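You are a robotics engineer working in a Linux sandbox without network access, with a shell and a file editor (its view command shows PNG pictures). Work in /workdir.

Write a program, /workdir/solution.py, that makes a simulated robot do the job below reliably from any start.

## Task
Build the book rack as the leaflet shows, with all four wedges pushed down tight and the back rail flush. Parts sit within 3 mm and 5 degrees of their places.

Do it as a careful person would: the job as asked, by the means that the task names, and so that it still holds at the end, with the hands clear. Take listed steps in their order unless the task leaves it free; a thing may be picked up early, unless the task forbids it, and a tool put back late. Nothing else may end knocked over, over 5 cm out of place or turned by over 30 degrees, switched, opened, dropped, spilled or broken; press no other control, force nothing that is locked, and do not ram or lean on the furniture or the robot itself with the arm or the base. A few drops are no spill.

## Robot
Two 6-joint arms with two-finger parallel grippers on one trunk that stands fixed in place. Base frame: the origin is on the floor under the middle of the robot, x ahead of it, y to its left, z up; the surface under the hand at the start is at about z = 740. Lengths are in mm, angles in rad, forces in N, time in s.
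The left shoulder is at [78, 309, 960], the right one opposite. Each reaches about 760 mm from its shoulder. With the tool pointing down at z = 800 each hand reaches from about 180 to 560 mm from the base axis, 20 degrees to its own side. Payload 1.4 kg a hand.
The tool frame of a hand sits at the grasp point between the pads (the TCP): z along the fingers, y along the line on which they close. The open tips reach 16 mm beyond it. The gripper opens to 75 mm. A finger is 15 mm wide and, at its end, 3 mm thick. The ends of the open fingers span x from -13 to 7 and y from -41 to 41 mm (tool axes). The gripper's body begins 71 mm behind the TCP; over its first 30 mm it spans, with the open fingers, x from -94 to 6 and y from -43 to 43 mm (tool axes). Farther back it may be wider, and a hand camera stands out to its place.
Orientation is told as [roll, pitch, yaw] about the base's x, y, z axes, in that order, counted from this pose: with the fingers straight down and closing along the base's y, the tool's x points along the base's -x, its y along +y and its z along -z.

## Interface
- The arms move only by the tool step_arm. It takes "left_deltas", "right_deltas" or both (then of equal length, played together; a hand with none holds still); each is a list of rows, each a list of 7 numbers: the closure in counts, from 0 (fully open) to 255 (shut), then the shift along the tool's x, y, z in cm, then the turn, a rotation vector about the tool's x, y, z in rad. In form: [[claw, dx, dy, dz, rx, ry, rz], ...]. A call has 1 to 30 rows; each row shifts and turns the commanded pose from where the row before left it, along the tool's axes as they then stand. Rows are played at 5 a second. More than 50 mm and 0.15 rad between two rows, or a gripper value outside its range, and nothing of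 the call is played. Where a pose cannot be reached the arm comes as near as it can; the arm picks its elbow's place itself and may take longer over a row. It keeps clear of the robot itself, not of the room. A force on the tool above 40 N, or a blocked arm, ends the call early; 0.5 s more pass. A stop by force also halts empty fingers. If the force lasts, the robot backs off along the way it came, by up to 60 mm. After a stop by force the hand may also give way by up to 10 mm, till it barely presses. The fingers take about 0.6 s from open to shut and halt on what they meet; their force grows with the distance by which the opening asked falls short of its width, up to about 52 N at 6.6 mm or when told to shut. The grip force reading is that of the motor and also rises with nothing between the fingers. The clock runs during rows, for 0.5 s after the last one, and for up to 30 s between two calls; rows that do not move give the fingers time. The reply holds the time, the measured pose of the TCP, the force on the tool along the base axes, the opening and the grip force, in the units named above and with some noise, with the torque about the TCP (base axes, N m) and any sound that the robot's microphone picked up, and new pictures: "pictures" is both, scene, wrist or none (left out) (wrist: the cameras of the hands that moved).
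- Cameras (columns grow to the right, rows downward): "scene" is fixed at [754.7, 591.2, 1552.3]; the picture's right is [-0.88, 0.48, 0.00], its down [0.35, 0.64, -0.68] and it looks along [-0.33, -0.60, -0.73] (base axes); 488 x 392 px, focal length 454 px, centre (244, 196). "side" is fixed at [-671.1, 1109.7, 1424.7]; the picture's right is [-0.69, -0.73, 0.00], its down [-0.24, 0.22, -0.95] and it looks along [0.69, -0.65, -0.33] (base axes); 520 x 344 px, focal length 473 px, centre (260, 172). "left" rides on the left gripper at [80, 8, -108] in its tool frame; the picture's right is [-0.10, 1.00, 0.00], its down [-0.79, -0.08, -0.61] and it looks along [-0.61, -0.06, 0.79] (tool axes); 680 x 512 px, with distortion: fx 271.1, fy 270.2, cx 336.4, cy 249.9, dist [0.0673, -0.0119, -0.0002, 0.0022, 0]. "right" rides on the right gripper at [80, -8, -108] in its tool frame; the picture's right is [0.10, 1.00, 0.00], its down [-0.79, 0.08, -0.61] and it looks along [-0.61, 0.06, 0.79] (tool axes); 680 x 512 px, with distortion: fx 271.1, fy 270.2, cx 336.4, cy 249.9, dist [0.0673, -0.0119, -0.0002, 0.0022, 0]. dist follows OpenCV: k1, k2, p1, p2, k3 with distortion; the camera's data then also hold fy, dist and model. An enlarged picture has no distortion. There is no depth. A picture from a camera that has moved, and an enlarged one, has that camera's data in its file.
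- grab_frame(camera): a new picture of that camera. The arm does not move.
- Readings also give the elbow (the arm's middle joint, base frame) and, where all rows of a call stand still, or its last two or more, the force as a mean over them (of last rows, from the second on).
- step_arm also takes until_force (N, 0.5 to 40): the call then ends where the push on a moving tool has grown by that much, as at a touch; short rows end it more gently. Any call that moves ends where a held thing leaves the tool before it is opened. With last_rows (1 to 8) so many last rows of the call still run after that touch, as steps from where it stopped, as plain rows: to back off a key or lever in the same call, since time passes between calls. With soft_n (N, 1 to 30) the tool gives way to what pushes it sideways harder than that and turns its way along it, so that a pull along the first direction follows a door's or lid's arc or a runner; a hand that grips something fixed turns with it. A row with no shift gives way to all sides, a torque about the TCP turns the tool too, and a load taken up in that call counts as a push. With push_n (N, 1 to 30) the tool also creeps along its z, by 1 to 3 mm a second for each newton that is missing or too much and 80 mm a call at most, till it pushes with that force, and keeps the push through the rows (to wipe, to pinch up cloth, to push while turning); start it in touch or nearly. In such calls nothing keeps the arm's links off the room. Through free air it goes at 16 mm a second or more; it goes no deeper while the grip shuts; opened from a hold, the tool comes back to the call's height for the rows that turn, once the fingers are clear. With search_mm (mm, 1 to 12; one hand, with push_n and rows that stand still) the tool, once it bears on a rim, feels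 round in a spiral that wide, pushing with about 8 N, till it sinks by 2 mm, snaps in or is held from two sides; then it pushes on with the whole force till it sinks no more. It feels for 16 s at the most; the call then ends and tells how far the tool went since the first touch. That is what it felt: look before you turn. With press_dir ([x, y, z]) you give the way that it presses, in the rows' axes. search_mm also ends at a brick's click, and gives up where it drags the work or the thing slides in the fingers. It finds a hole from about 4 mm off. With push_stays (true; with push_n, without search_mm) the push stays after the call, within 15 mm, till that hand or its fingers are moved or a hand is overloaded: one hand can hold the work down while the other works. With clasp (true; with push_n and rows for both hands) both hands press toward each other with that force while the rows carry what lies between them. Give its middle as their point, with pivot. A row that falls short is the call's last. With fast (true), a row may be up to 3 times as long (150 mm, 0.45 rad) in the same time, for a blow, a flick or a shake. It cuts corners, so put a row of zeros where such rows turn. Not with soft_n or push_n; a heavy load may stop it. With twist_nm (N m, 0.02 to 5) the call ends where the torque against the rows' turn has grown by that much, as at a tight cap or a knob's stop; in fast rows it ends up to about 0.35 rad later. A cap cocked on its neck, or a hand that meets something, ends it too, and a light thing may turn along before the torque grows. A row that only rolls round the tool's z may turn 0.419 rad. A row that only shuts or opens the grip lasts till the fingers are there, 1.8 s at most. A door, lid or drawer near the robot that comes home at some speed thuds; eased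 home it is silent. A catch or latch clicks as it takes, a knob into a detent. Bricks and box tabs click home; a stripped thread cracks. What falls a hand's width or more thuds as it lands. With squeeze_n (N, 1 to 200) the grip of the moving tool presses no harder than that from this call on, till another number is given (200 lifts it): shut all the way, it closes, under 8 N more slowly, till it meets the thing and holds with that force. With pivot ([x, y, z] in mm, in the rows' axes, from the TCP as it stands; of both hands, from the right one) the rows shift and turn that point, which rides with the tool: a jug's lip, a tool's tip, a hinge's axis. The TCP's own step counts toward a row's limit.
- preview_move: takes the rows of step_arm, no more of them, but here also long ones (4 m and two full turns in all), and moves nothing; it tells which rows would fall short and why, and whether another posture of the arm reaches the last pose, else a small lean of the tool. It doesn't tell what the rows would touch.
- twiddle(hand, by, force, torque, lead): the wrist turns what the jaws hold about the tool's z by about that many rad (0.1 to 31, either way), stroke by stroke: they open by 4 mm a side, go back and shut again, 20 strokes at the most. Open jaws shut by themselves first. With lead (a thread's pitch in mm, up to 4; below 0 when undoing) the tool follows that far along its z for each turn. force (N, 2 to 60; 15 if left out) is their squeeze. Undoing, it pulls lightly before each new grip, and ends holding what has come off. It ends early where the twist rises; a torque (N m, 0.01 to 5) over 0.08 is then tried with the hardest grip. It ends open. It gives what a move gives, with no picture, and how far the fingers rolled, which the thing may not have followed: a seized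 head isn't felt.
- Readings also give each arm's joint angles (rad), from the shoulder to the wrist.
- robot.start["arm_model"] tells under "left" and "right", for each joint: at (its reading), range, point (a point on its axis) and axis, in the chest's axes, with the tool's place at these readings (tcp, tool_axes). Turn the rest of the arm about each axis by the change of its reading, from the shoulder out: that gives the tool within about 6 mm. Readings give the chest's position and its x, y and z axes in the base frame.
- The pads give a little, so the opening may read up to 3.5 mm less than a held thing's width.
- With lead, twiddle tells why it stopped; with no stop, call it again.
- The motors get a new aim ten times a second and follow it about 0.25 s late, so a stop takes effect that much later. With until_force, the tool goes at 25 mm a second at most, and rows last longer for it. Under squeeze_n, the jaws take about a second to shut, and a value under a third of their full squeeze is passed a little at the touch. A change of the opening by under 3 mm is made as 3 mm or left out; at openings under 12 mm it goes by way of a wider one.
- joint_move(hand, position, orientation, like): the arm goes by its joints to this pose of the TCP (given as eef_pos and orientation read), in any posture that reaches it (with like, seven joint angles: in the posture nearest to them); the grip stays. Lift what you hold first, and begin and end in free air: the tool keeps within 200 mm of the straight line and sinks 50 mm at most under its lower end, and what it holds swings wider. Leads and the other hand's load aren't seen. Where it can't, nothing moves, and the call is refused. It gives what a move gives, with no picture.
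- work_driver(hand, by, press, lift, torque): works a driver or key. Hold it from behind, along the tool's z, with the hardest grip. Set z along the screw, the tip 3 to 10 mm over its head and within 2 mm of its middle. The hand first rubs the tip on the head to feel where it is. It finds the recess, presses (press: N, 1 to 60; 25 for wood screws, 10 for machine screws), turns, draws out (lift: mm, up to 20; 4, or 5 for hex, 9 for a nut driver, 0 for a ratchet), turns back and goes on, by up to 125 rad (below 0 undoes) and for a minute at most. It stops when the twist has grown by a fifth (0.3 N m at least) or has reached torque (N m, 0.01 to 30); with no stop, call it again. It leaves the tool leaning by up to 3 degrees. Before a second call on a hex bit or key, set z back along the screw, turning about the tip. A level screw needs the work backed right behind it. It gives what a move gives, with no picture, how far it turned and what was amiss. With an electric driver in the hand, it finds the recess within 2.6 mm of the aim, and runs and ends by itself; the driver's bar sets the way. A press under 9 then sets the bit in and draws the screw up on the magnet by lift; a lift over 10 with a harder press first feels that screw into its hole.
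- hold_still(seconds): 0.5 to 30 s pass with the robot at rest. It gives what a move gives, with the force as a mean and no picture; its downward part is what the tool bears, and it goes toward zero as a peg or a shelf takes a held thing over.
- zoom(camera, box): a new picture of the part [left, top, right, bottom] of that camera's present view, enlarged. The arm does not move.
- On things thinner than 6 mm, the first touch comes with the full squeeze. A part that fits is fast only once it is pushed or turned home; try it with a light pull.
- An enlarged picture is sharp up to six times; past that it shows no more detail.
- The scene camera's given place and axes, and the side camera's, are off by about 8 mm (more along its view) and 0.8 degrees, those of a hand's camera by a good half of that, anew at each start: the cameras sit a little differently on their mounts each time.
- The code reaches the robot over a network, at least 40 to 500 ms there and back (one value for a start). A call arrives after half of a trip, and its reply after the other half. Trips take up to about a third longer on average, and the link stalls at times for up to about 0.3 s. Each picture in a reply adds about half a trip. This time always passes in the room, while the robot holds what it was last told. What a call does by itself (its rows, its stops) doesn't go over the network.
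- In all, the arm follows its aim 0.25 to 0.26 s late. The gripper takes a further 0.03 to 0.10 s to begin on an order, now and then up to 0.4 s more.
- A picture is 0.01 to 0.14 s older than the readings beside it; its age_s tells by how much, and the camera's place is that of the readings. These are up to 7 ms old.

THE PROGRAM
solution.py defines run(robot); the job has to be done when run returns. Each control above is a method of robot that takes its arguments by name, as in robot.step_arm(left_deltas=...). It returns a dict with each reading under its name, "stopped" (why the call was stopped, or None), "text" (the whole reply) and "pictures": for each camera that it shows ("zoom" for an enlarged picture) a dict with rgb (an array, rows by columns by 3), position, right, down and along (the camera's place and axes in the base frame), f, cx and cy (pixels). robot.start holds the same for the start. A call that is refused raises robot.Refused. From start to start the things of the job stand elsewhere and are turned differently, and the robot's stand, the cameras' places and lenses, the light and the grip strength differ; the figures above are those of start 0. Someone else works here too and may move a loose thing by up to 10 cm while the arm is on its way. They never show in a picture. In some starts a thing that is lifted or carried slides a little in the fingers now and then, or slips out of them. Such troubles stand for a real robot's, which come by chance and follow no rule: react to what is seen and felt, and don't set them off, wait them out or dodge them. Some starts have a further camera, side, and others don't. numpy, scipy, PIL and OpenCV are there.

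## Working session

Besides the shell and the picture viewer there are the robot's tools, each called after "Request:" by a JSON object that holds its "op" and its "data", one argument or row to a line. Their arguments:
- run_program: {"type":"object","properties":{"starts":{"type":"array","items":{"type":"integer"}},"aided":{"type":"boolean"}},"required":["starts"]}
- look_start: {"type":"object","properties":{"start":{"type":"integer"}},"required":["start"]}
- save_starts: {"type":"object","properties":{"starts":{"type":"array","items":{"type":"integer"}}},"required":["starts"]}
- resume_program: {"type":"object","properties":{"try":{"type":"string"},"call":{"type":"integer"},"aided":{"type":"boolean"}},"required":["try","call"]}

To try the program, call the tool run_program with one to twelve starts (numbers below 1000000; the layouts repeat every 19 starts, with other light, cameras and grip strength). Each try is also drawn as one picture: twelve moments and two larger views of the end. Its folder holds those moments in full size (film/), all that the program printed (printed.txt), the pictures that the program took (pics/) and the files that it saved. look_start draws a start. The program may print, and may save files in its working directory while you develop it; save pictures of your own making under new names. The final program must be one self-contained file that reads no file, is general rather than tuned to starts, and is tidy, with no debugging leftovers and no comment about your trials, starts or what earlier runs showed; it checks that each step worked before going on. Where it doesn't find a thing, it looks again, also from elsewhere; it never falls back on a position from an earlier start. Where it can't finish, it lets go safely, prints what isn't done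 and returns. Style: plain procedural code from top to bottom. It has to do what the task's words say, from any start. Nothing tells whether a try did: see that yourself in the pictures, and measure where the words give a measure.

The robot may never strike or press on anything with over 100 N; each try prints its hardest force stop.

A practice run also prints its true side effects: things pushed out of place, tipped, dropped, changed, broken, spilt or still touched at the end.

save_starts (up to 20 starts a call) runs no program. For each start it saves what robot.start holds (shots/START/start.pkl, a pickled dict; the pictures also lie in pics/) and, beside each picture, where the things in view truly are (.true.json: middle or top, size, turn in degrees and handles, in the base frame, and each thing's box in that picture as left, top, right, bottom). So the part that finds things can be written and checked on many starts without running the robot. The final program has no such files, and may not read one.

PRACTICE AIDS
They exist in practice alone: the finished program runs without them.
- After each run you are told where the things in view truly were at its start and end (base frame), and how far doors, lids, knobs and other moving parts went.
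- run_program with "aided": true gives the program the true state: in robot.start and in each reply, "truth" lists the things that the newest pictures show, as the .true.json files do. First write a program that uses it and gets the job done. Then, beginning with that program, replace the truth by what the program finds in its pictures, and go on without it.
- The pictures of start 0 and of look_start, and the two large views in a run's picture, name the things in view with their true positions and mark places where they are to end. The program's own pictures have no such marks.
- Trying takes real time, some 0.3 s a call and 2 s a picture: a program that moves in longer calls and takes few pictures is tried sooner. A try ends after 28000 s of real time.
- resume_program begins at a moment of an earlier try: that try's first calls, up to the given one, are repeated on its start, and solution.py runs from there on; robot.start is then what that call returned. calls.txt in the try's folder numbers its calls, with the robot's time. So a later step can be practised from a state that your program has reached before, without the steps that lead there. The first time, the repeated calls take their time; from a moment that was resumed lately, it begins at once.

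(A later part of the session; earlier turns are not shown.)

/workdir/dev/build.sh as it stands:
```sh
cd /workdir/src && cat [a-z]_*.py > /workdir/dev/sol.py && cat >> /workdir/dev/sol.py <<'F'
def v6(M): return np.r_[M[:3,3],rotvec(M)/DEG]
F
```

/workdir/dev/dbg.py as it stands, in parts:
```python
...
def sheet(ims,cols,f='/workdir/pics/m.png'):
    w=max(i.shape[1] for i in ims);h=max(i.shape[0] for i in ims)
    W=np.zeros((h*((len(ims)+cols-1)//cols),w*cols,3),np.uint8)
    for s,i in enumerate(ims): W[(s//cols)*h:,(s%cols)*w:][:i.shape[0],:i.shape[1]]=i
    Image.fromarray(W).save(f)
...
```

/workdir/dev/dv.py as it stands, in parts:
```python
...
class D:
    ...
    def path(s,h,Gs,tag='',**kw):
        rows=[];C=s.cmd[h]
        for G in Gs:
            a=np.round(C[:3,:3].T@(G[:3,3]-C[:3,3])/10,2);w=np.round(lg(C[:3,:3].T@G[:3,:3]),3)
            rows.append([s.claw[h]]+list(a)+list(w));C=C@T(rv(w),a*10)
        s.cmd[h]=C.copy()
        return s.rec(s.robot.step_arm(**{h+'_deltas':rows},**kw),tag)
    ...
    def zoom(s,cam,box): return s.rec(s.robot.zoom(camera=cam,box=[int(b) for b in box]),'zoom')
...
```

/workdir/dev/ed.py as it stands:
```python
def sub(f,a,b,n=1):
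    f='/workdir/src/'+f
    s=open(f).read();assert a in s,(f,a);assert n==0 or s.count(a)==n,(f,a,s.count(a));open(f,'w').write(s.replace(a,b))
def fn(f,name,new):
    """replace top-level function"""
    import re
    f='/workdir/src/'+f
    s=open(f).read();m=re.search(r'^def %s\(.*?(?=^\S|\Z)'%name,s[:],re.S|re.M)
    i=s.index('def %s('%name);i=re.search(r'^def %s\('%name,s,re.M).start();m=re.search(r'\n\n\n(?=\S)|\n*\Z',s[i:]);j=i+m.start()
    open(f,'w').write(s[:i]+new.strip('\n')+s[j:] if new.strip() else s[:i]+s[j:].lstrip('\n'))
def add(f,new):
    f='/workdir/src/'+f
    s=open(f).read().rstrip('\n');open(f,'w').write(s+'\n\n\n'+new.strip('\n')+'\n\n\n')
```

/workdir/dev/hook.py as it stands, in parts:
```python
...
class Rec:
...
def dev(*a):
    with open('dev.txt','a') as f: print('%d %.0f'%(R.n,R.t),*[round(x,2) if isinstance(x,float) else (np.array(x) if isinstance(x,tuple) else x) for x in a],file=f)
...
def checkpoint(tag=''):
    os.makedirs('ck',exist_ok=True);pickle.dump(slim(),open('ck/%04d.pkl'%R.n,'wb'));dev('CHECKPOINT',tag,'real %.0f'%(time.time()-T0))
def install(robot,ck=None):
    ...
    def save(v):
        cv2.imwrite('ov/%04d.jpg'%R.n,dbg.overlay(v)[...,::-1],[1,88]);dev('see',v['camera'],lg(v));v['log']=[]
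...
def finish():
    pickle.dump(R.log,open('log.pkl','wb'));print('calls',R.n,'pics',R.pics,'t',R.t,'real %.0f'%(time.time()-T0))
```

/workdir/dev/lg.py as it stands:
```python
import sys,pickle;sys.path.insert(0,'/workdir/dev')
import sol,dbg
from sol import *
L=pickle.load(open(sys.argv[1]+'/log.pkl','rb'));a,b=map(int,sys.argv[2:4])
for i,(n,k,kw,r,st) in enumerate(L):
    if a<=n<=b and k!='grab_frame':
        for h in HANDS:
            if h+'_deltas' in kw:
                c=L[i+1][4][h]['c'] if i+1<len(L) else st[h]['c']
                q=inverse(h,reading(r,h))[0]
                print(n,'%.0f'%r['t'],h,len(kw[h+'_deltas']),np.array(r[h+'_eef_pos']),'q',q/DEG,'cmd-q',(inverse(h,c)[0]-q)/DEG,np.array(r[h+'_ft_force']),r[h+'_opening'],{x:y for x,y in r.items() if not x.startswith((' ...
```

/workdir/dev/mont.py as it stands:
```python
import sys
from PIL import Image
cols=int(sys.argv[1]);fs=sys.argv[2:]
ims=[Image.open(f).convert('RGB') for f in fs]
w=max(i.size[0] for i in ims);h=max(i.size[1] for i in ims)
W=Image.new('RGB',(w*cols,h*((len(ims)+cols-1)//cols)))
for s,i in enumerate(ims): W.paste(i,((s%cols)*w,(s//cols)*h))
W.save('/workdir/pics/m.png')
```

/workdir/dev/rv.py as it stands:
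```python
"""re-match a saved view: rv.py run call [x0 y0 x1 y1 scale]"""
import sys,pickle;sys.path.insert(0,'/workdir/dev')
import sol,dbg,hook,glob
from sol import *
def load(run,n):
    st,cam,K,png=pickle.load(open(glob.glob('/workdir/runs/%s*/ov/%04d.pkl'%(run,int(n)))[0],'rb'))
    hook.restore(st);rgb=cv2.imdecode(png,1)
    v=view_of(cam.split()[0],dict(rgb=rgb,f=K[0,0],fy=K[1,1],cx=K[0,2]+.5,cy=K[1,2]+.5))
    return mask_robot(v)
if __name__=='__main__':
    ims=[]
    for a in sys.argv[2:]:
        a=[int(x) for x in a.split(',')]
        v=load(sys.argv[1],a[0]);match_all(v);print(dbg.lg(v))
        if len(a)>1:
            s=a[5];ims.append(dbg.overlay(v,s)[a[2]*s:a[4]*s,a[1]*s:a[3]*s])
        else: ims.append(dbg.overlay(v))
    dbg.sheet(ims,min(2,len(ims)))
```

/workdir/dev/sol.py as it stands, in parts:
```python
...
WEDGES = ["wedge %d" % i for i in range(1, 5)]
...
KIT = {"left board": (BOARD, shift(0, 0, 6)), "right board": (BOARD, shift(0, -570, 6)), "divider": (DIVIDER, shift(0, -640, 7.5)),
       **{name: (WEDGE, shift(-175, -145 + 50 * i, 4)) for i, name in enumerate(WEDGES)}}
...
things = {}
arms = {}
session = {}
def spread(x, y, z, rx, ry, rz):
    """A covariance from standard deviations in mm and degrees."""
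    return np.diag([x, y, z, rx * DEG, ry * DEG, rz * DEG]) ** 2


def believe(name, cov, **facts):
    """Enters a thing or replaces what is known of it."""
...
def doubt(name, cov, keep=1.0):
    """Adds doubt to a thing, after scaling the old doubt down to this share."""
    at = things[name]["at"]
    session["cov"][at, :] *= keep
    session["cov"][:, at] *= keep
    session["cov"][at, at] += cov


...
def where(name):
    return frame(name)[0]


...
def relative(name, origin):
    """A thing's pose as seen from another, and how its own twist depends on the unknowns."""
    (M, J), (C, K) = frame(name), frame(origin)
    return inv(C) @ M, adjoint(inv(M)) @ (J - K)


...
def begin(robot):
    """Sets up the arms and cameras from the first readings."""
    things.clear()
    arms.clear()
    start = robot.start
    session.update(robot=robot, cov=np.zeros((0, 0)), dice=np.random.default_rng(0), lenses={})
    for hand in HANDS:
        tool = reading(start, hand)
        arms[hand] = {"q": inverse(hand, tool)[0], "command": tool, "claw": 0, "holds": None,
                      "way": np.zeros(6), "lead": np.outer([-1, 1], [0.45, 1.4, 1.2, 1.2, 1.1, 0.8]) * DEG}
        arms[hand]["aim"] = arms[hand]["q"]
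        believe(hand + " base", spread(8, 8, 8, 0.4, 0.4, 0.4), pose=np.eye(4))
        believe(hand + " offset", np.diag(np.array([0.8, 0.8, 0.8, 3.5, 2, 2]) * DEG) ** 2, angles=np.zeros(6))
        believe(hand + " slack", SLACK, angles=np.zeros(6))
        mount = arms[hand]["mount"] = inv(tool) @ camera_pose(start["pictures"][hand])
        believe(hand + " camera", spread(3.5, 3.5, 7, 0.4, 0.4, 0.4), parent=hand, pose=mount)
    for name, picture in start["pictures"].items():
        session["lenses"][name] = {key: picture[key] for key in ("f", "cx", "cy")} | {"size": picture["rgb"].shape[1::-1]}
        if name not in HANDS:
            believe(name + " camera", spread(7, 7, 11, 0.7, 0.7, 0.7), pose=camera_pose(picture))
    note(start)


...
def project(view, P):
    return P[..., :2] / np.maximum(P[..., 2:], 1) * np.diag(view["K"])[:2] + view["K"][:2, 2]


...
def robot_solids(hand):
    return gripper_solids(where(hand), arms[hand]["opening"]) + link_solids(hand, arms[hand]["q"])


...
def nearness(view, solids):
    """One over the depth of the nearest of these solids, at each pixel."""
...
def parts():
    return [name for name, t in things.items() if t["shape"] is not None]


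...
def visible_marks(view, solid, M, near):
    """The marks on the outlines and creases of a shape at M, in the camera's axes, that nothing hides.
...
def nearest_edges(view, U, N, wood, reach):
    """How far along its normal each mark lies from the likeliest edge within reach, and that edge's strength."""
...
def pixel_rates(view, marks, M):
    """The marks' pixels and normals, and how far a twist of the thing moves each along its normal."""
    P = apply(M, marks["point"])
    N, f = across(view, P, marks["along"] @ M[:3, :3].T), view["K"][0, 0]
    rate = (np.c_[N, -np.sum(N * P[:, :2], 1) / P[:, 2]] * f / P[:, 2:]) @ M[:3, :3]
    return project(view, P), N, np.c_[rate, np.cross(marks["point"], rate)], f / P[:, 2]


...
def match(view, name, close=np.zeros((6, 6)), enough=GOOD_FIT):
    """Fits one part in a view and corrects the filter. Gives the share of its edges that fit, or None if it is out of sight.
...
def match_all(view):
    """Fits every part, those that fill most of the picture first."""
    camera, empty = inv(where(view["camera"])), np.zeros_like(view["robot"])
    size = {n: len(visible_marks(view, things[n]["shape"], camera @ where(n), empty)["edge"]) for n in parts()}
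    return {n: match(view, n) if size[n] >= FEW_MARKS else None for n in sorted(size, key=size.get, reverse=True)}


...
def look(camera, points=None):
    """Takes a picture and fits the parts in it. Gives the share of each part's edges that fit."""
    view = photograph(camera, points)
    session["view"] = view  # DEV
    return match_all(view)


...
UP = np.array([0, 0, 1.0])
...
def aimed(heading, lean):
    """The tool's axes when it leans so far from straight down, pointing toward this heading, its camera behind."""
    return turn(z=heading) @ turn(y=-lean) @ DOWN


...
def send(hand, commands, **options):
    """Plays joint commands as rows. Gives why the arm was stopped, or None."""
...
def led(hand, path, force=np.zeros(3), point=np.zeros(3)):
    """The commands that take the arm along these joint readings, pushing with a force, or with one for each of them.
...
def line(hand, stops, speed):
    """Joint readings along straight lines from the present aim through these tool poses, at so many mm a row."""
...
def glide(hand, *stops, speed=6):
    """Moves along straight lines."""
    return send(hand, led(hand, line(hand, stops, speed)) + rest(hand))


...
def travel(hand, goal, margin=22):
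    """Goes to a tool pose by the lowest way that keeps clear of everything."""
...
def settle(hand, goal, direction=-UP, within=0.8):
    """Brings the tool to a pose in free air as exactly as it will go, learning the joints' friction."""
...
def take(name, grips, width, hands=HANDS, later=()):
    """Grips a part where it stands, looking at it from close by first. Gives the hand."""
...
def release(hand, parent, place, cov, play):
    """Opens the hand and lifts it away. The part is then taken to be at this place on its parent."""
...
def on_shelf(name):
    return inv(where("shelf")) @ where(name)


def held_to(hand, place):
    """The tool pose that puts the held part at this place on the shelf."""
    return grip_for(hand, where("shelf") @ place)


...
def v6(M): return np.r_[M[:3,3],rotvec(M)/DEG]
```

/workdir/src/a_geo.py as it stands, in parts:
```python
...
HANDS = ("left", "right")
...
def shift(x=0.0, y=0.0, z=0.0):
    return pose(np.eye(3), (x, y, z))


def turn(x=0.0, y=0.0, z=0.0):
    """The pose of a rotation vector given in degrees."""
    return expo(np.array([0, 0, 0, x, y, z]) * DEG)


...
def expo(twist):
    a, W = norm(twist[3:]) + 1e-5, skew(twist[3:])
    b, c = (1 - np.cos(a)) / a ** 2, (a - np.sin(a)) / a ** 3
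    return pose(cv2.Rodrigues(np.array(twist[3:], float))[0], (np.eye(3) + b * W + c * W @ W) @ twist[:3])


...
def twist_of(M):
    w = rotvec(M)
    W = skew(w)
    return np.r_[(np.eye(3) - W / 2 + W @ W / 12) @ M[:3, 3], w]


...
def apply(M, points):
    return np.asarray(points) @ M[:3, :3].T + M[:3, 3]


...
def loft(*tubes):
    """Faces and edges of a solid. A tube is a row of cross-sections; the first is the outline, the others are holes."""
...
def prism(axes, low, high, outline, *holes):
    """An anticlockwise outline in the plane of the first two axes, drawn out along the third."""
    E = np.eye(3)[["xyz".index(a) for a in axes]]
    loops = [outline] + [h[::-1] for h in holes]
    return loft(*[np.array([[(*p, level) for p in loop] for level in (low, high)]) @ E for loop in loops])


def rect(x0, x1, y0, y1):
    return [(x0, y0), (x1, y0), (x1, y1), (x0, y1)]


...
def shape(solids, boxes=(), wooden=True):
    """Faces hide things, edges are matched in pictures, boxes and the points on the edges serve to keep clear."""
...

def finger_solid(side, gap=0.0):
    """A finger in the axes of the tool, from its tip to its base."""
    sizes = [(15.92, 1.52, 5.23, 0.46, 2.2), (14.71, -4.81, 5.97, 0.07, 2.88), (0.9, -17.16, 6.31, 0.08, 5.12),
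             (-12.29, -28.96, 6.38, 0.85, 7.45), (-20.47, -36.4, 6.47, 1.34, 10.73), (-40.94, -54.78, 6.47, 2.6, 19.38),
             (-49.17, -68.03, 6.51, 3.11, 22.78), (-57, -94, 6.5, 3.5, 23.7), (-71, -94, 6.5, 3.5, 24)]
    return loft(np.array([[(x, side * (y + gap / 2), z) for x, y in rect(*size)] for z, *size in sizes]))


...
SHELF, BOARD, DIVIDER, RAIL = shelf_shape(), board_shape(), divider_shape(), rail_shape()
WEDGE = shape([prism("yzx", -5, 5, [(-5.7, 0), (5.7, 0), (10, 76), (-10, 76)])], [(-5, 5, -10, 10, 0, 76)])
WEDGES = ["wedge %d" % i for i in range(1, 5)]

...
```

View /workdir/pics/m.png

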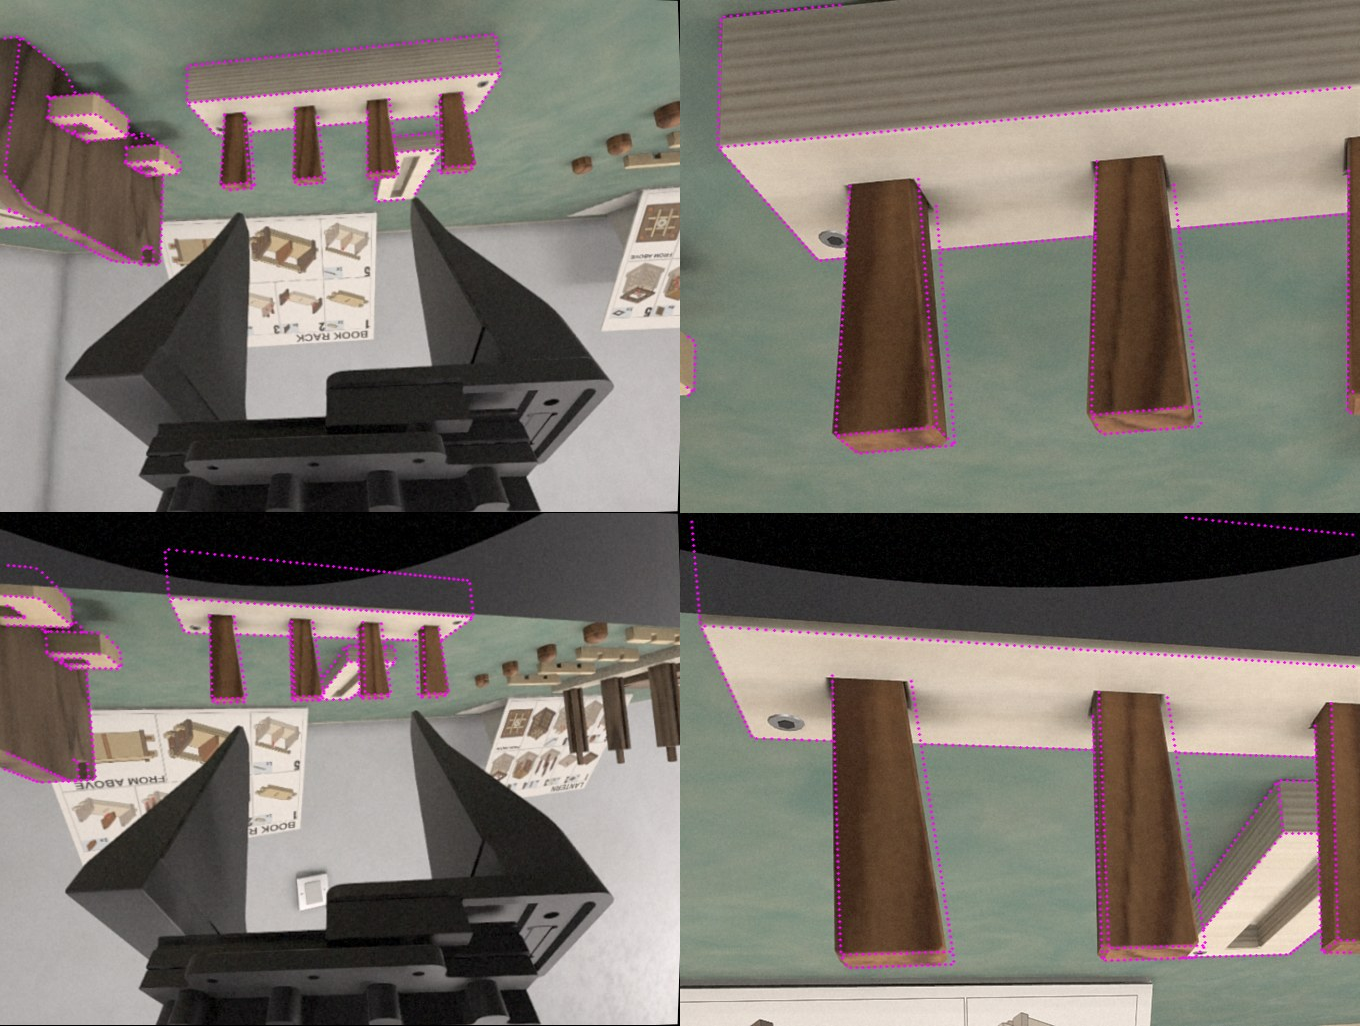

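```bash
cd /workdir; cat > /tmp/w2.py <<'E'
import sys;sys.path.insert(0,'/workdir/dev')
from rv import *
from scipy.optimize import least_squares
NP=8
def wedge(p):
    a0,b0,a1,b1,c,h,t,hz=p
    def sec(z,kx,ky): 
        a=a0+(a1-a0)*z/76;b=b0+(b1-b0)*z/76
        return [(x,y,z) for x,y in rect(-t+kx,t-kx,a+ky,b-ky)]
    return shape([loft(np.array([sec(0,c,c),sec(c,0,0),sec(76-hz,0,0),sec(76,0,h)]))],[(-5,5,-10,10,0,76)])
p=np.array([-4.5,4.5,-10,10,1.0,1.2,5,1.5])
views=[]
for run,n,names in [('019',155,[4]),('019',160,[4]),('019',165,[4]),('019',158,[4]),('020',142,[1,2]),('020',143,[3,4]),('020',146,[1,2]),('020',147,[3,4])]:
    v=load(run,n)
    for w in WEDGES: things[w]['shape']=wedge(p)
    held=run=='019'
    if held: doubt('wedge 4',spread(1,1,1,1,1,1));v['robot']=nearness(v,robot_solids('left')+robot_solids('right'))
    else:
        for i,w in enumerate(WEDGES): believe(w,spread(0.6,.6,.4,.5,.4,.5),pose=KIT[w][1])
        match(v,'stands')
    pri={k:(relative('wedge %d'%k,v['camera'])[0],relative('wedge %d'%k,v['camera'])[1]) for k in names}
    pri={k:(M,J@session['cov']@J.T) for k,(M,J) in pri.items()}
    match_all(v);print(n,dbg.lg(v))
    for k in names:
        nm='wedge %d'%k
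        M=relative(nm,v['camera'])[0]
        others=np.maximum(v['robot'],nearness(v,[(things[k]['shape'],where(k)) for k in parts() if k!=nm]))
        views.append([n,v,*pri[k],M,others,where(v['camera'])])
for it in range(4):
    S=wedge(p);data=[]
    for n,v,M0,cov,M,others,cam in views:
        m=visible_marks(v,S,M,others)
        U,N,_,sc=pixel_rates(v,m,M);miss,st=nearest_edges(v,U,N,m['wood']*0,4)
        ok=(st>.08)&(m['rim']|(st>.15))
        data.append((m['edge'][ok],(U+N*miss[:,None])[ok]))
    def res(x):
        S=wedge(x[:NP]);E=S['edges'];r=[]
        for i,((n,v,M0,cov,M,others,cam),(e,U)) in enumerate(zip(views,data)):
            Mi=M@expo(x[NP+6*i:NP+6+6*i])
            A=project(v,apply(Mi,E[e,0]));B=project(v,apply(Mi,E[e,1]));d=B-A
            r.append(np.cross(np.c_[d,0*d[:,0]],np.c_[U-A,0*d[:,0]])[:,2]/norm(d,axis=1)*.5)
            r.append(np.linalg.solve(np.linalg.cholesky(cov*1.0),twist_of(inv(M0)@Mi))*1.0)
        r.append([(x[2]+x[3])*10,(x[4]-1)*3,(x[5]-1.2),(x[7]-1.5)])
        return np.concatenate(r)
    o=least_squares(res,np.r_[p,np.zeros(6*len(views))],loss='soft_l1',x_scale='jac')
    p=o.x[:NP];print(p,o.cost)
    for i,w in enumerate(views): w[4]=w[4]@expo(o.x[NP+6*i:NP+6+6*i])
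ims=[]
for n,v,M0,cov,M,others,cam in views:
    print(n,v6(inv(M0)@M))
    im=cv2.resize((255*(v['rgb']/255)**.6).astype(np.uint8),None,fx=2,fy=2,interpolation=cv2.INTER_CUBIC)
    m=visible_marks(v,wedge(p),M,others*0)
    U=(project(v,apply(M,m['point']))+.5)*2-.5
    for u in U: cv2.circle(im,tuple(np.round(u*16).astype(int)),14,(255,0,255),-1,cv2.LINE_AA,4)
    x0,y0=np.maximum(U.min(0)-30,0).astype(int);x1,y1=(U.max(0)+30).astype(int)
    ims.append(im[y0:y1,x0:x1])
dbg.sheet([ims[i] for i in (0,1,2,3,4,8)],6)
E
python3 /tmp/w2.py
```

```text
155 w4:177/13/0.92/1
160 w4:116/13/1.00/2
165 w4:192/14/0.81/4 w4:192/19/0.72/1
158 w4:123/10/0.95/4 stands:88/0/1.00/1 divider:37/0/1.00/2 leftB:31/0/0.79/0 leftB:31/9/0.79/0 shelf:15/0/1.00/0
142 stands:216/0/1.00/0 stands:215/0/1.00/0 w1:161/4/0.79/0 w2:118/4/1.00/2 w3:44/4/0.98/1 shelf:13/0/1.00/0
143 stands:280/0/1.00/1 stands:280/0/1.00/1 w4:169/5/0.82/1 w3:123/4/0.99/1 w2:10/4/0.96/0
146 stands:305/0/0.84/3 stands:304/0/0.83/1 w1:130/5/0.97/1 w2:116/4/0.97/2 w3:89/4/0.97/2
147 stands:338/0/0.79/1 stands:338/0/0.79/0 w3:170/4/0.66/2 w4:161/4/0.67/2 w2:65/5/0.99/0
[-4.22  4.62 -9.74  9.73  0.94  0.99  4.8   0.94] 113.31839134561554
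[-4.25  4.65 -9.7   9.7   0.98  0.62  4.78  0.85] 110.84706057984494
[-4.25  4.51 -9.7   9.7   0.91  0.71  4.79  0.85] 118.36915132013435
[-4.3   4.54 -9.71  9.71  0.99  0.6   4.78  0.89] 108.12445626134682
155 [ 1.28  0.18  2.3  -0.1  -0.52 -0.44]
160 [-0.83  2.4   1.5   0.1  -0.89  0.57]
165 [ 0.35  3.46 -0.04  0.05 -0.06  2.68]
158 [ 0.46  2.51  0.6  -0.03 -0.68  2.18]
142 [ 0.32 -0.43 -0.71 -0.1  -0.25  1.79]
142 [-0.92  0.02  0.01 -0.02 -0.7   0.59]
143 [-0.87 -0.23  0.15  0.04 -0.78 -0.53]
143 [-0.4  -0.07  0.04  0.44 -0.91  1.14]
146 [-1.94 -0.14  0.12 -0.08 -1.22 -0.04]
146 [-0.27 -0.52 -0.35  0.09 -1.22 -0.18]
147 [ 0.96  0.13 -0.88  0.05 -0.45 -1.97]
147 [ 1.03  0.58 -0.89  0.04 -0.26 -2.16]
```

View /workdir/pics/m.png

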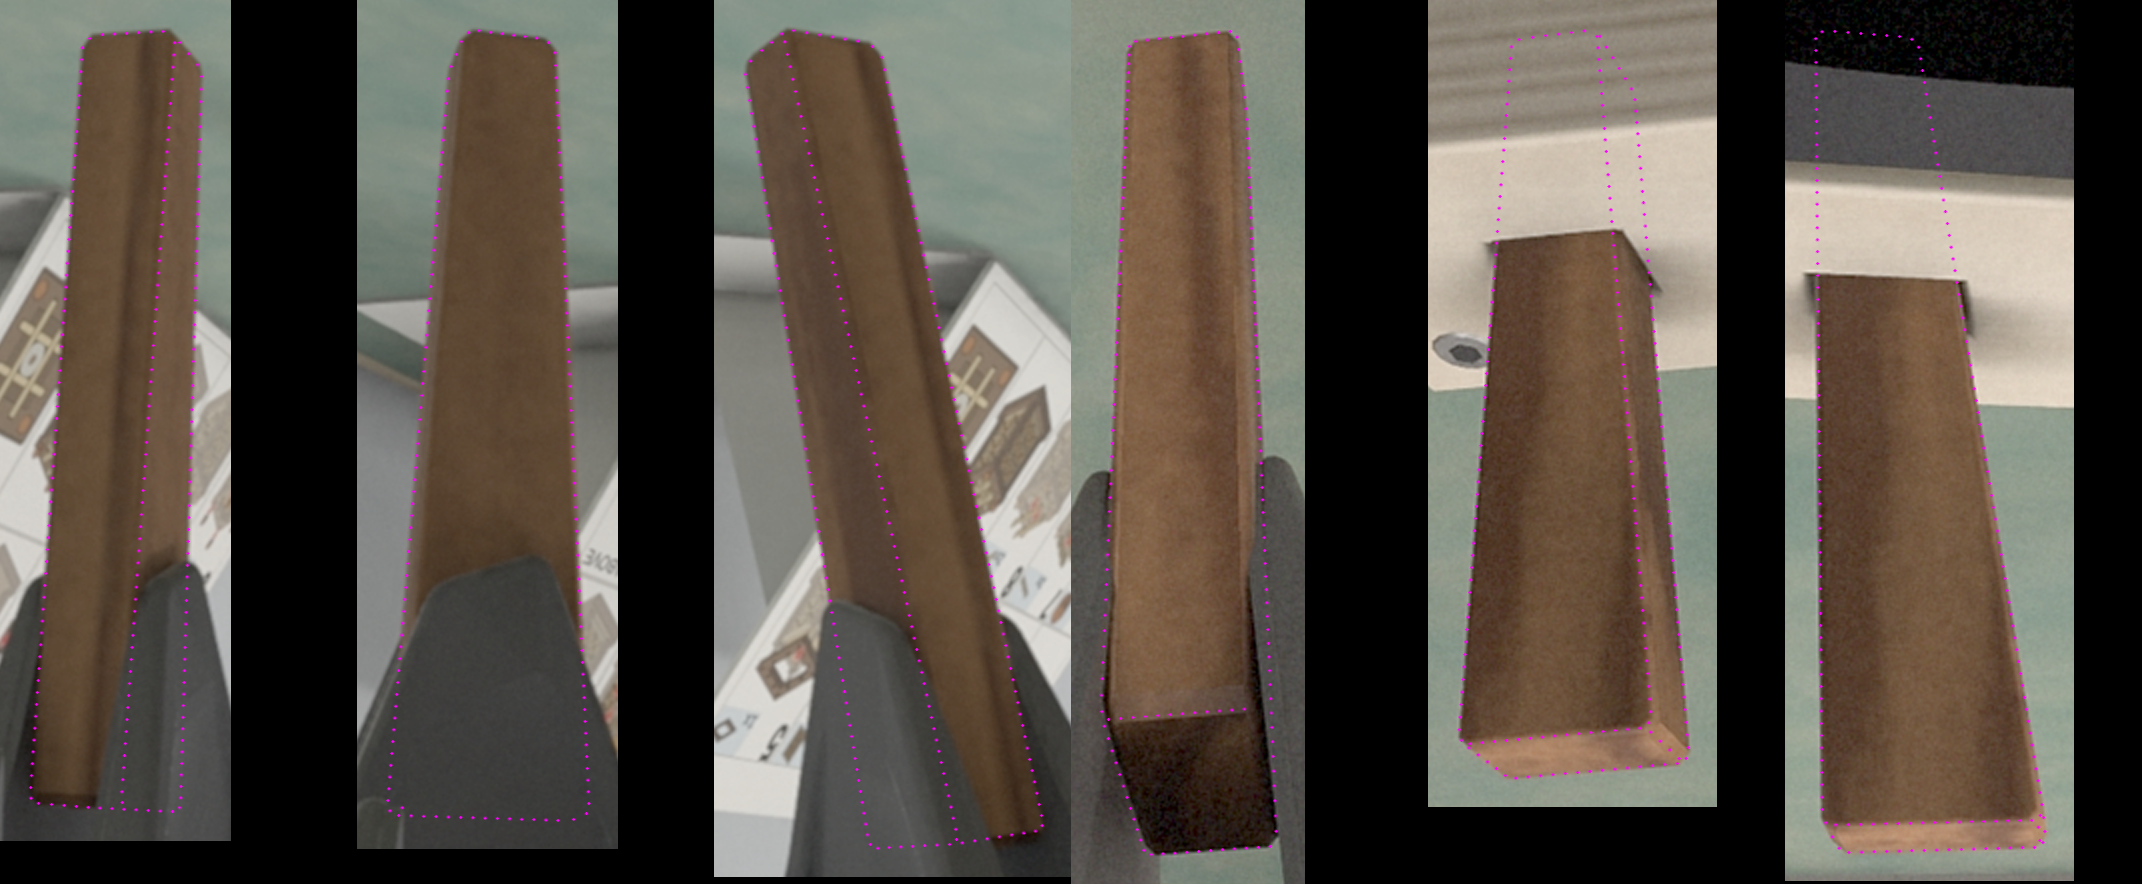

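```bash
cd /workdir; python3 - <<'E'
from PIL import Image,ImageDraw
import glob
fs=sorted(glob.glob('/workdir/runs/004_start9/pics/*zoom.png')+glob.glob('/workdir/runs/002_start9/pics/*zoom.png'))[:40]
W=Image.new('RGB',(8*220,2*170))
for i,f in enumerate(fs):
    im=Image.open(f).convert('RGB');im.thumbnail((220,170));ImageDraw.Draw(im).text((2,2),f[14:17]+' '+f[-12:-9],fill=(255,0,0));W.paste(im,((i%8)*220,(i//8)*170))
B=Image.new('RGB',(1760,340+512));B.paste(W,(0,0))
for i,n in enumerate(('028','036')): B.paste(Image.open('/workdir/runs/005_start0/pics/%s_zoom.png'%n),(i*700,340))
B.save('/workdir/pics/m.png')
E
```

```text
(no output)
```

View /workdir/pics/m.png

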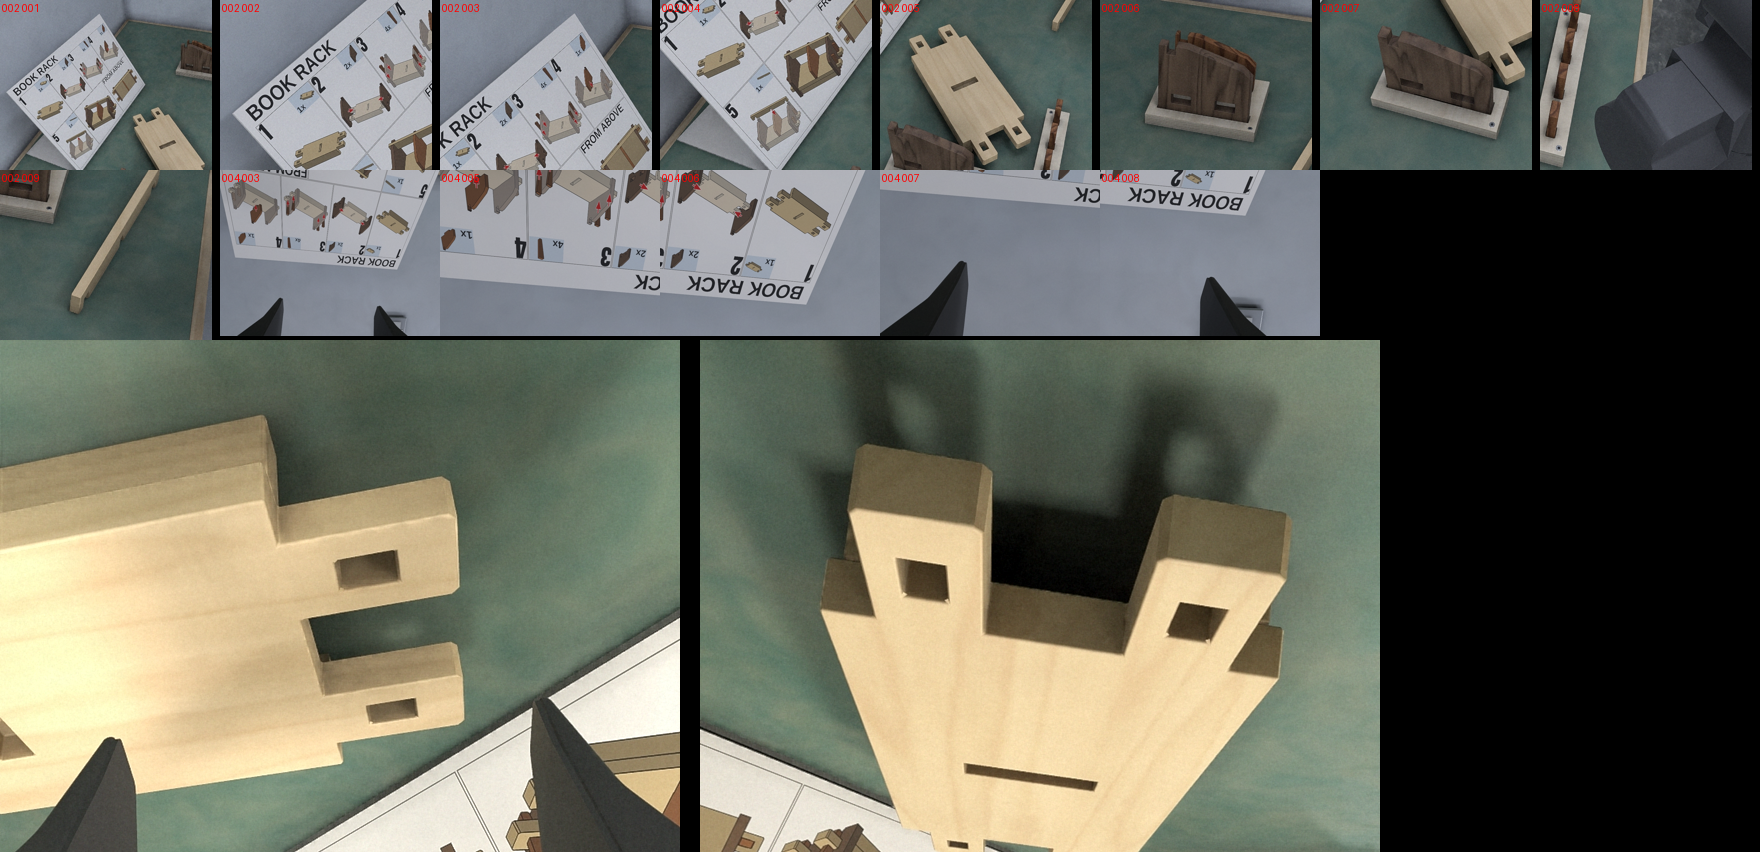

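```bash
cd /workdir; cat > /tmp/e.py <<'E'
import sys;sys.path.insert(0,'/workdir/dev')
from ed import *
sub('a_geo.py','''WEDGE = shape([prism("yzx", -5, 5, [(-5.7, 0), (5.7, 0), (10, 76), (-10, 76)])], [(-5, 5, -10, 10, 0, 76)])
''','''WEDGE = wedge_shape()
''')
sub('a_geo.py','''def finger_solid(''','''def wedge_shape():
    sizes = [(0, 3.8, 3.45), (1, 4.8, 4.5), (75.1, 4.8, 9.65), (76, 4.8, 9.1)]
    solid = loft(np.array([[(*p, z) for p in rect(-x, x, -y, y)] for z, x, y in sizes]))
    return shape([solid], [(-5, 5, -7, 7, 0, 38), (-5, 5, -10, 10, 38, 76)])


def finger_solid(''')
add('e_motion.py','''
def shove(hand, stops, force, point, speed=3):
    """Moves along straight lines while the push at a point of the tool changes evenly to this force."""
    path = line(hand, stops, speed) if stops else [arms[hand]["aim"]] * int(2 + norm(force - arms[hand]["push"]) / 2.5)
    forces = np.linspace(arms[hand]["push"], force, len(path) + 1)[1:]
    arms[hand]["push"] = forces[-1]
    return send(hand, led(hand, path, forces, point))
''')
sub('c_filter.py','"way": np.zeros(6), "lead"','"way": np.zeros(6), "push": np.zeros(3), "lead"')
add('h_steps.py','''
WEDGE_GRIP = shift(0, 6.5, 63) @ aimed(-90, 40)


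def wedge_place(x, end, out, height, lean=4, roll=0):
    """A wedge's pose on the shelf with its tip so far out from the middle and so high, leaning away from the board."""
    return shift(x, end * out, height) @ turn(y=roll) @ turn(z=90 - 90 * end) @ turn(x=-lean)
''')
E
python3 /tmp/e.py; sh dev/build.sh
cat > solution.py <<'E'
import sys
sys.path.insert(0,'/workdir/dev')
import sol,hook
from sol import *
from hook import dev
def run(robot):
    R=hook.install(robot,'/workdir/runs/018_start16/ck/0138.pkl')
    for h in HANDS: arms[h]['push']=np.zeros(3)
    try:
        hand='left';name='wedge 4';s=1;x=32
        take(name,[(WEDGE_GRIP,0)],10,['left'])
        glide('left',shift(z=40)@where('left'))
        look(hand)
        travel(hand,held_to(hand,wedge_place(x,s,145,62,6)))
        pts=[(a,s*b,c) for a in (-60,60) for b in (120,160) for c in (10,115)]
        see=lambda:look(hand,apply(where('shelf'),pts))
        look(hand);see()
        hook.checkpoint('over')
        tip=things[name]['pose'][:3,3]
        for i in range(6):
            settle(hand,held_to(hand,wedge_place(x,s,133,45,6)),within=1.0)
            see();dev('hover',v6(on_shelf(name)))
            glide(hand,held_to(hand,wedge_place(x,s,132,30,6)),speed=2.5)
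            see();dev('down',v6(on_shelf(name)))
            if on_shelf(name)[2,3]<36: break
            glide(hand,held_to(hand,wedge_place(x,s,134,50,6)))
        else: return
        hook.checkpoint('in')
        shove(hand,[held_to(hand,wedge_place(x,s,130,10,4))],-3*UP,tip)
        see();dev('low',v6(on_shelf(name)),R.last['left_ft_force'])
        for F in (6,12,18,24):
            arms[hand]['aim']=arms[hand]['q']
            shove(hand,[],-F*UP,tip)
            see();dev('press',F,v6(on_shelf(name)),R.last['left_ft_force'],R.last['left_ft_torque'],v6(things[name]['pose']))
        shove(hand,[],0*UP,tip)
        see();dev('eased',v6(on_shelf(name)),R.last['left_ft_force'])
        release(hand,'shelf',on_shelf(name),spread(1,1,1,1,1,1),spread(1,1,1,1,1,1))
        see();dev('left',v6(on_shelf(name)))
        hook.checkpoint('done')
    except Trouble as e: print(e)
    finally: hook.finish()
E
```

```text
(no output)
```

Request:
{"op": "resume_program", "data": {
  "try": "018_start16",
  "call": 138
}}

```text
start 16: the program ran to its end; ended at 430 s after 37 calls; force stops 0; side effects: none; picture: runs/021_start16/film.png
truly, at the start (base frame, mm): maple shelf middle [544.0, -61.0, 759.0], turned 108.0 degrees; walnut end board middle [515.0, 255.0, 806.0], turned -90.0 degrees; walnut end board middle [515.0, -315.0, 806.0], turned -90.0 degrees; cherry wedge middle [340.0, 260.0, 782.0], turned -90.0 degrees; cherry wedge middle [340.0, 210.0, 782.0], turned -90.0 degrees; cherry wedge middle [340.0, 160.0, 782.0], turned -90.0 degrees; cherry wedge middle [340.0, 110.0, 782.0], turned -90.0 degrees; cherry divider middle [515.0, -385.0, 793.0], turned -90.0 degrees; notched back rail middle [315.0, -62.0, 754.0], turned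 -74.0 degrees; cherry cap middle [370.0, 490.0, 749.0], turned -90.0 degrees; cherry cap middle [425.0, 490.0, 749.0], turned -90.0 degrees; cherry cap middle [480.0, 490.0, 749.0], turned -90.0 degrees
truly, at the end (base frame, mm): maple shelf middle [351.0, -122.0, 759.0], turned 89.0 degrees; walnut end board middle [353.0, -5.0, 800.0], turned -91.0 degrees; walnut end board middle [350.0, -239.0, 800.0], turned -91.0 degrees; cherry wedge middle [385.0, 10.0, 783.0], turned -91.0 degrees; cherry wedge middle [340.0, 210.0, 782.0], turned -90.0 degrees; cherry wedge middle [340.0, 160.0, 782.0], turned -90.0 degrees; cherry wedge middle [340.0, 110.0, 782.0], turned -90.0 degrees; cherry divider middle [515.0, -385.0, 793.0], turned -90.0 degrees; notched back rail middle [420.0, -478.0, 754.0], turned -180.0 degrees; book rack leaflet middle [784.0, 17.0, 873.0], turned -96.0 degrees
calls 175 pics 14 t 429.4 real 110
```

```bash
cd /workdir; cat runs/021*/dev.txt
```

```text
138 0 grip wedge 4 0.14 left 0
142 373 see left camera stands:174/4/0.98/6 leftB:37/0/0.81/13 leftB:37/0/0.94/12 w4:40/2/0.95/2 w3:21/1/0.70/0 w2:17/0/0.91/0 w1:13/0/0.87/0
143 377 settle left [ 0.16  0.14 -0.46 -0.02 -0.2  -0.07] [3.7  0.57]
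144 380 settle left [-0.14 -0.14 -0.42  0.66 -0.12 -0.34] [2.57 0.25]
145 383 settle left [ 0.03 -0.25 -0.02  0.    0.14  0.07] [1.2 0.3]
146 383 see left camera stands:205/4/0.98/2 leftB:33/0/0.87/1 w4:41/0/0.96/0 w3:21/0/0.86/0 w2:16/0/0.73/0 w1:12/0/0.77/0
147 386 grasp error [-1.66 -1.98  0.03  0.66 -0.3  -0.32]
148 388 closed 8.9 [-1.3  -0.56 -0.58  0.43 -0.31 -0.07]
151 391 see left camera stands:167/4/1.00/3 shelf:11/0/0.90/3 leftB:30/0/0.94/7 w4:42/3/0.81/1 w4:42/7/0.81/0 divider:19/0/0.98/3
153 398 see left camera shelf:106/4/1.00/1 leftB:161/0/0.92/25 stands:38/0/1.00/1 w4:43/0/0.98/1 divider:32/0/0.99/4
154 398 see left camera shelf:203/0/0.96/0 leftB:289/0/0.90/3 rightB:19/0/1.00/3 w4:83/1/0.97/0 stands:32/0/1.00/0 divider:42/0/0.87/0 w1:26/2/0.43/0 w1:26/13/0.99/0 MOVED:0/0/0.00/0
154 398 CHECKPOINT over real 52
155 402 settle left [ 0.2   0.32  0.22 -0.33  0.15  0.19] [3.34 0.39]
156 405 settle left [ 0.04  0.06  0.06 -0.22 -0.02 -0.05] [0.55 0.16]
157 405 see left camera shelf:199/6/0.97/1 leftB:227/0/0.86/2 w4:73/0/1.00/0 stands:30/0/1.00/0 divider:32/0/0.97/2
157 405 hover [ 31.73 133.72  45.33  -5.99   0.3    0.29]
159 408 see left camera shelf:198/5/0.95/0 leftB:218/0/0.89/2 w4:59/0/0.95/0 stands:31/0/1.00/1 divider:31/0/0.99/1
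159 408 down [ 32.12 130.99  30.47  -6.12   0.25   0.22]
159 408 CHECKPOINT in real 70
161 411 see left camera shelf:180/5/0.98/6 leftB:209/0/0.91/3 w4:40/0/0.93/0 stands:37/0/1.00/3 divider:36/0/0.98/0
161 411 low [ 31.45 129.86   9.82  -4.22   0.35   0.33] [-5.9, 6.1, 6.1]
163 413 see left camera shelf:182/3/0.94/3 leftB:209/0/0.89/2 w4:39/0/0.92/0 stands:36/0/1.00/2 divider:35/0/0.98/1
163 413 press 6 [ 31.44 129.91   9.36  -4.07   0.45   0.51] [-3.4, 4.8, 8.6] [-0.12, 0.17, -0.19] [  37.39   -0.58   52.59 -103.58 -103.07   38.23]
165 415 see left camera shelf:183/4/0.90/7 leftB:214/0/0.89/2 w4:40/0/0.91/0 stands:34/0/1.00/2 divider:36/0/0.98/2
165 415 press 12 [ 31.35 129.86   8.12  -3.94   0.84   0.64] [-2.8, 4.5, 13.7] [-0.14, 0.2, -0.2] [  37.39   -0.6    52.57 -103.59 -103.1    38.17]
167 417 see left camera shelf:186/4/0.91/14 leftB:212/0/0.87/2 w4:41/0/0.92/0 stands:34/0/1.00/5 divider:36/0/0.98/4
167 417 press 18 [ 31.22 129.9    6.88  -3.79   1.21   0.75] [-4.7, 4.3, 20.6] [-0.31, 0.16, -0.19] [  37.39   -0.6    52.57 -103.57 -103.11   38.15]
169 419 see left camera shelf:178/4/0.28/0 shelf:178/20/0.48/22 shelf:178/79/0.52/10 leftB:206/4/0.28/15 leftB:206/5/0.28/14 leftB:206/16/0.69/35 MOVED:0/0/0.00/0 w4:40/0/0.91/0 stands:35/1/0.18/1 divider:38/2/0.96/17
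169 419 press 24 [ 32.12 128.4    4.36  -3.79   1.69   0.66] [-3.8, 4.0, 26.0] [-0.51, 0.06, -0.19] [  37.37   -0.61   52.58 -103.55 -103.14   38.09]
171 423 see left camera shelf:198/4/0.21/16 shelf:198/18/0.67/29 MOVED:0/0/0.00/0 shelf:198/69/0.54/12 leftB:197/2/0.46/11 leftB:197/4/0.50/14 leftB:197/14/0.68/17 MOVED:0/0/0.00/0 w4:41/0/0.98/0 stands:25/1/0.00/1 divider:17/1/0.41/3
171 423 eased [ 33.7  133.56   8.08  -4.1    0.98   1.55] [-2.9, 5.1, 6.1]
175 429 see left camera shelf:197/7/0.93/8 leftB:230/1/0.72/4 leftB:230/4/0.93/18 MOVED:0/0/0.00/0 rightB:21/1/1.00/13 w4:66/6/0.81/4 w4:66/9/0.97/4 MOVED:0/0/0.00/0 stands:25/0/1.00/6 divider:17/0/0.93/0
175 429 left [ 31.77 133.63   6.76  -2.29   1.04   1.07]
175 429 CHECKPOINT done real 110
```

```bash
cd /workdir; python3 dev/mont.py 3 runs/021*/ov/01{57,61,67,69,71,75}.jpg; python3 dev/lg.py runs/021_start16 158 175
```

```text
158 408 left 9 [381.2  14.8 844.1] q [ 30.63  24.03 117.1    6.77  49.91 -48.83] cmd-q [ 0.03  0.13 -0.18 -0.14  0.1  -0.22] [-1.8  0.7 -0.8] 8.9 {}
160 411 left 7 [380.   10.8 822.2] q [ 31.92  27.36 117.07   4.34  52.08 -48.38] cmd-q [ 0.68  2.29 -0.91  0.46  2.78  0.57] [-5.9  6.1  6.1] 8.9 {}
162 413 left 3 [379.6  10.6 821.1] q [ 32.07  27.51 116.97   4.43  52.38 -48.11] cmd-q [ 0.6   3.18 -0.07  1.54  3.83  0.7 ] [-3.4  4.8  8.6] 8.9 {}
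164 415 left 4 [379.   10.8 818.4] q [ 32.17  27.99 116.64   4.85  52.63 -47.94] cmd-q [0.59 4.51 1.44 3.99 6.49 0.73] [-2.8  4.5 13.7] 8.9 {}
166 417 left 4 [377.1  11.4 815.3] q [ 32.2   28.47 116.44   5.36  52.55 -47.78] cmd-q [0.63 6.29 2.36 6.63 9.35 0.64] [-4.7  4.3 20.6] 8.9 {}
168 419 left 4 [374.9  12.  808.7] q [ 32.32  29.56 116.07   5.81  52.64 -47.65] cmd-q [ 0.62  7.4   3.62  9.3  12.    0.56] [-3.8  4.  26. ] 8.9 {}
170 423 left 11 [381.    9.  818.1] q [ 32.16  28.64 115.61   5.44  52.5  -47.56] cmd-q [ 0.76  1.54 -0.57 -1.28  1.53  0.74] [-2.9  5.1  6.1] 8.9 {}
172 425 left 1 [381.7   9.4 819.1] q [ 31.95  28.57 115.58   5.48  52.15 -47.7 ] cmd-q [ 0.26  0.23 -0.38 -0.03  0.24  0.17] [-1.4  1.1  1.3] 8.9 {}
173 427 left 3 [381.8   9.5 819.2] q [ 32.    28.49 115.64   5.41  52.37 -47.57] cmd-q [ 0.21  0.3  -0.44  0.04  0.03  0.05] [-0.2 -0.2  0.4] 27.0 {}
174 429 left 9 [382.3   9.4 856.1] q [ 31.97  23.7  112.77  13.04  52.31 -47.73] cmd-q [ 0.25  5.09  2.43 -7.59  0.09  0.21] [ 1.4 -0.3 -1.9] 27.0 {}
```

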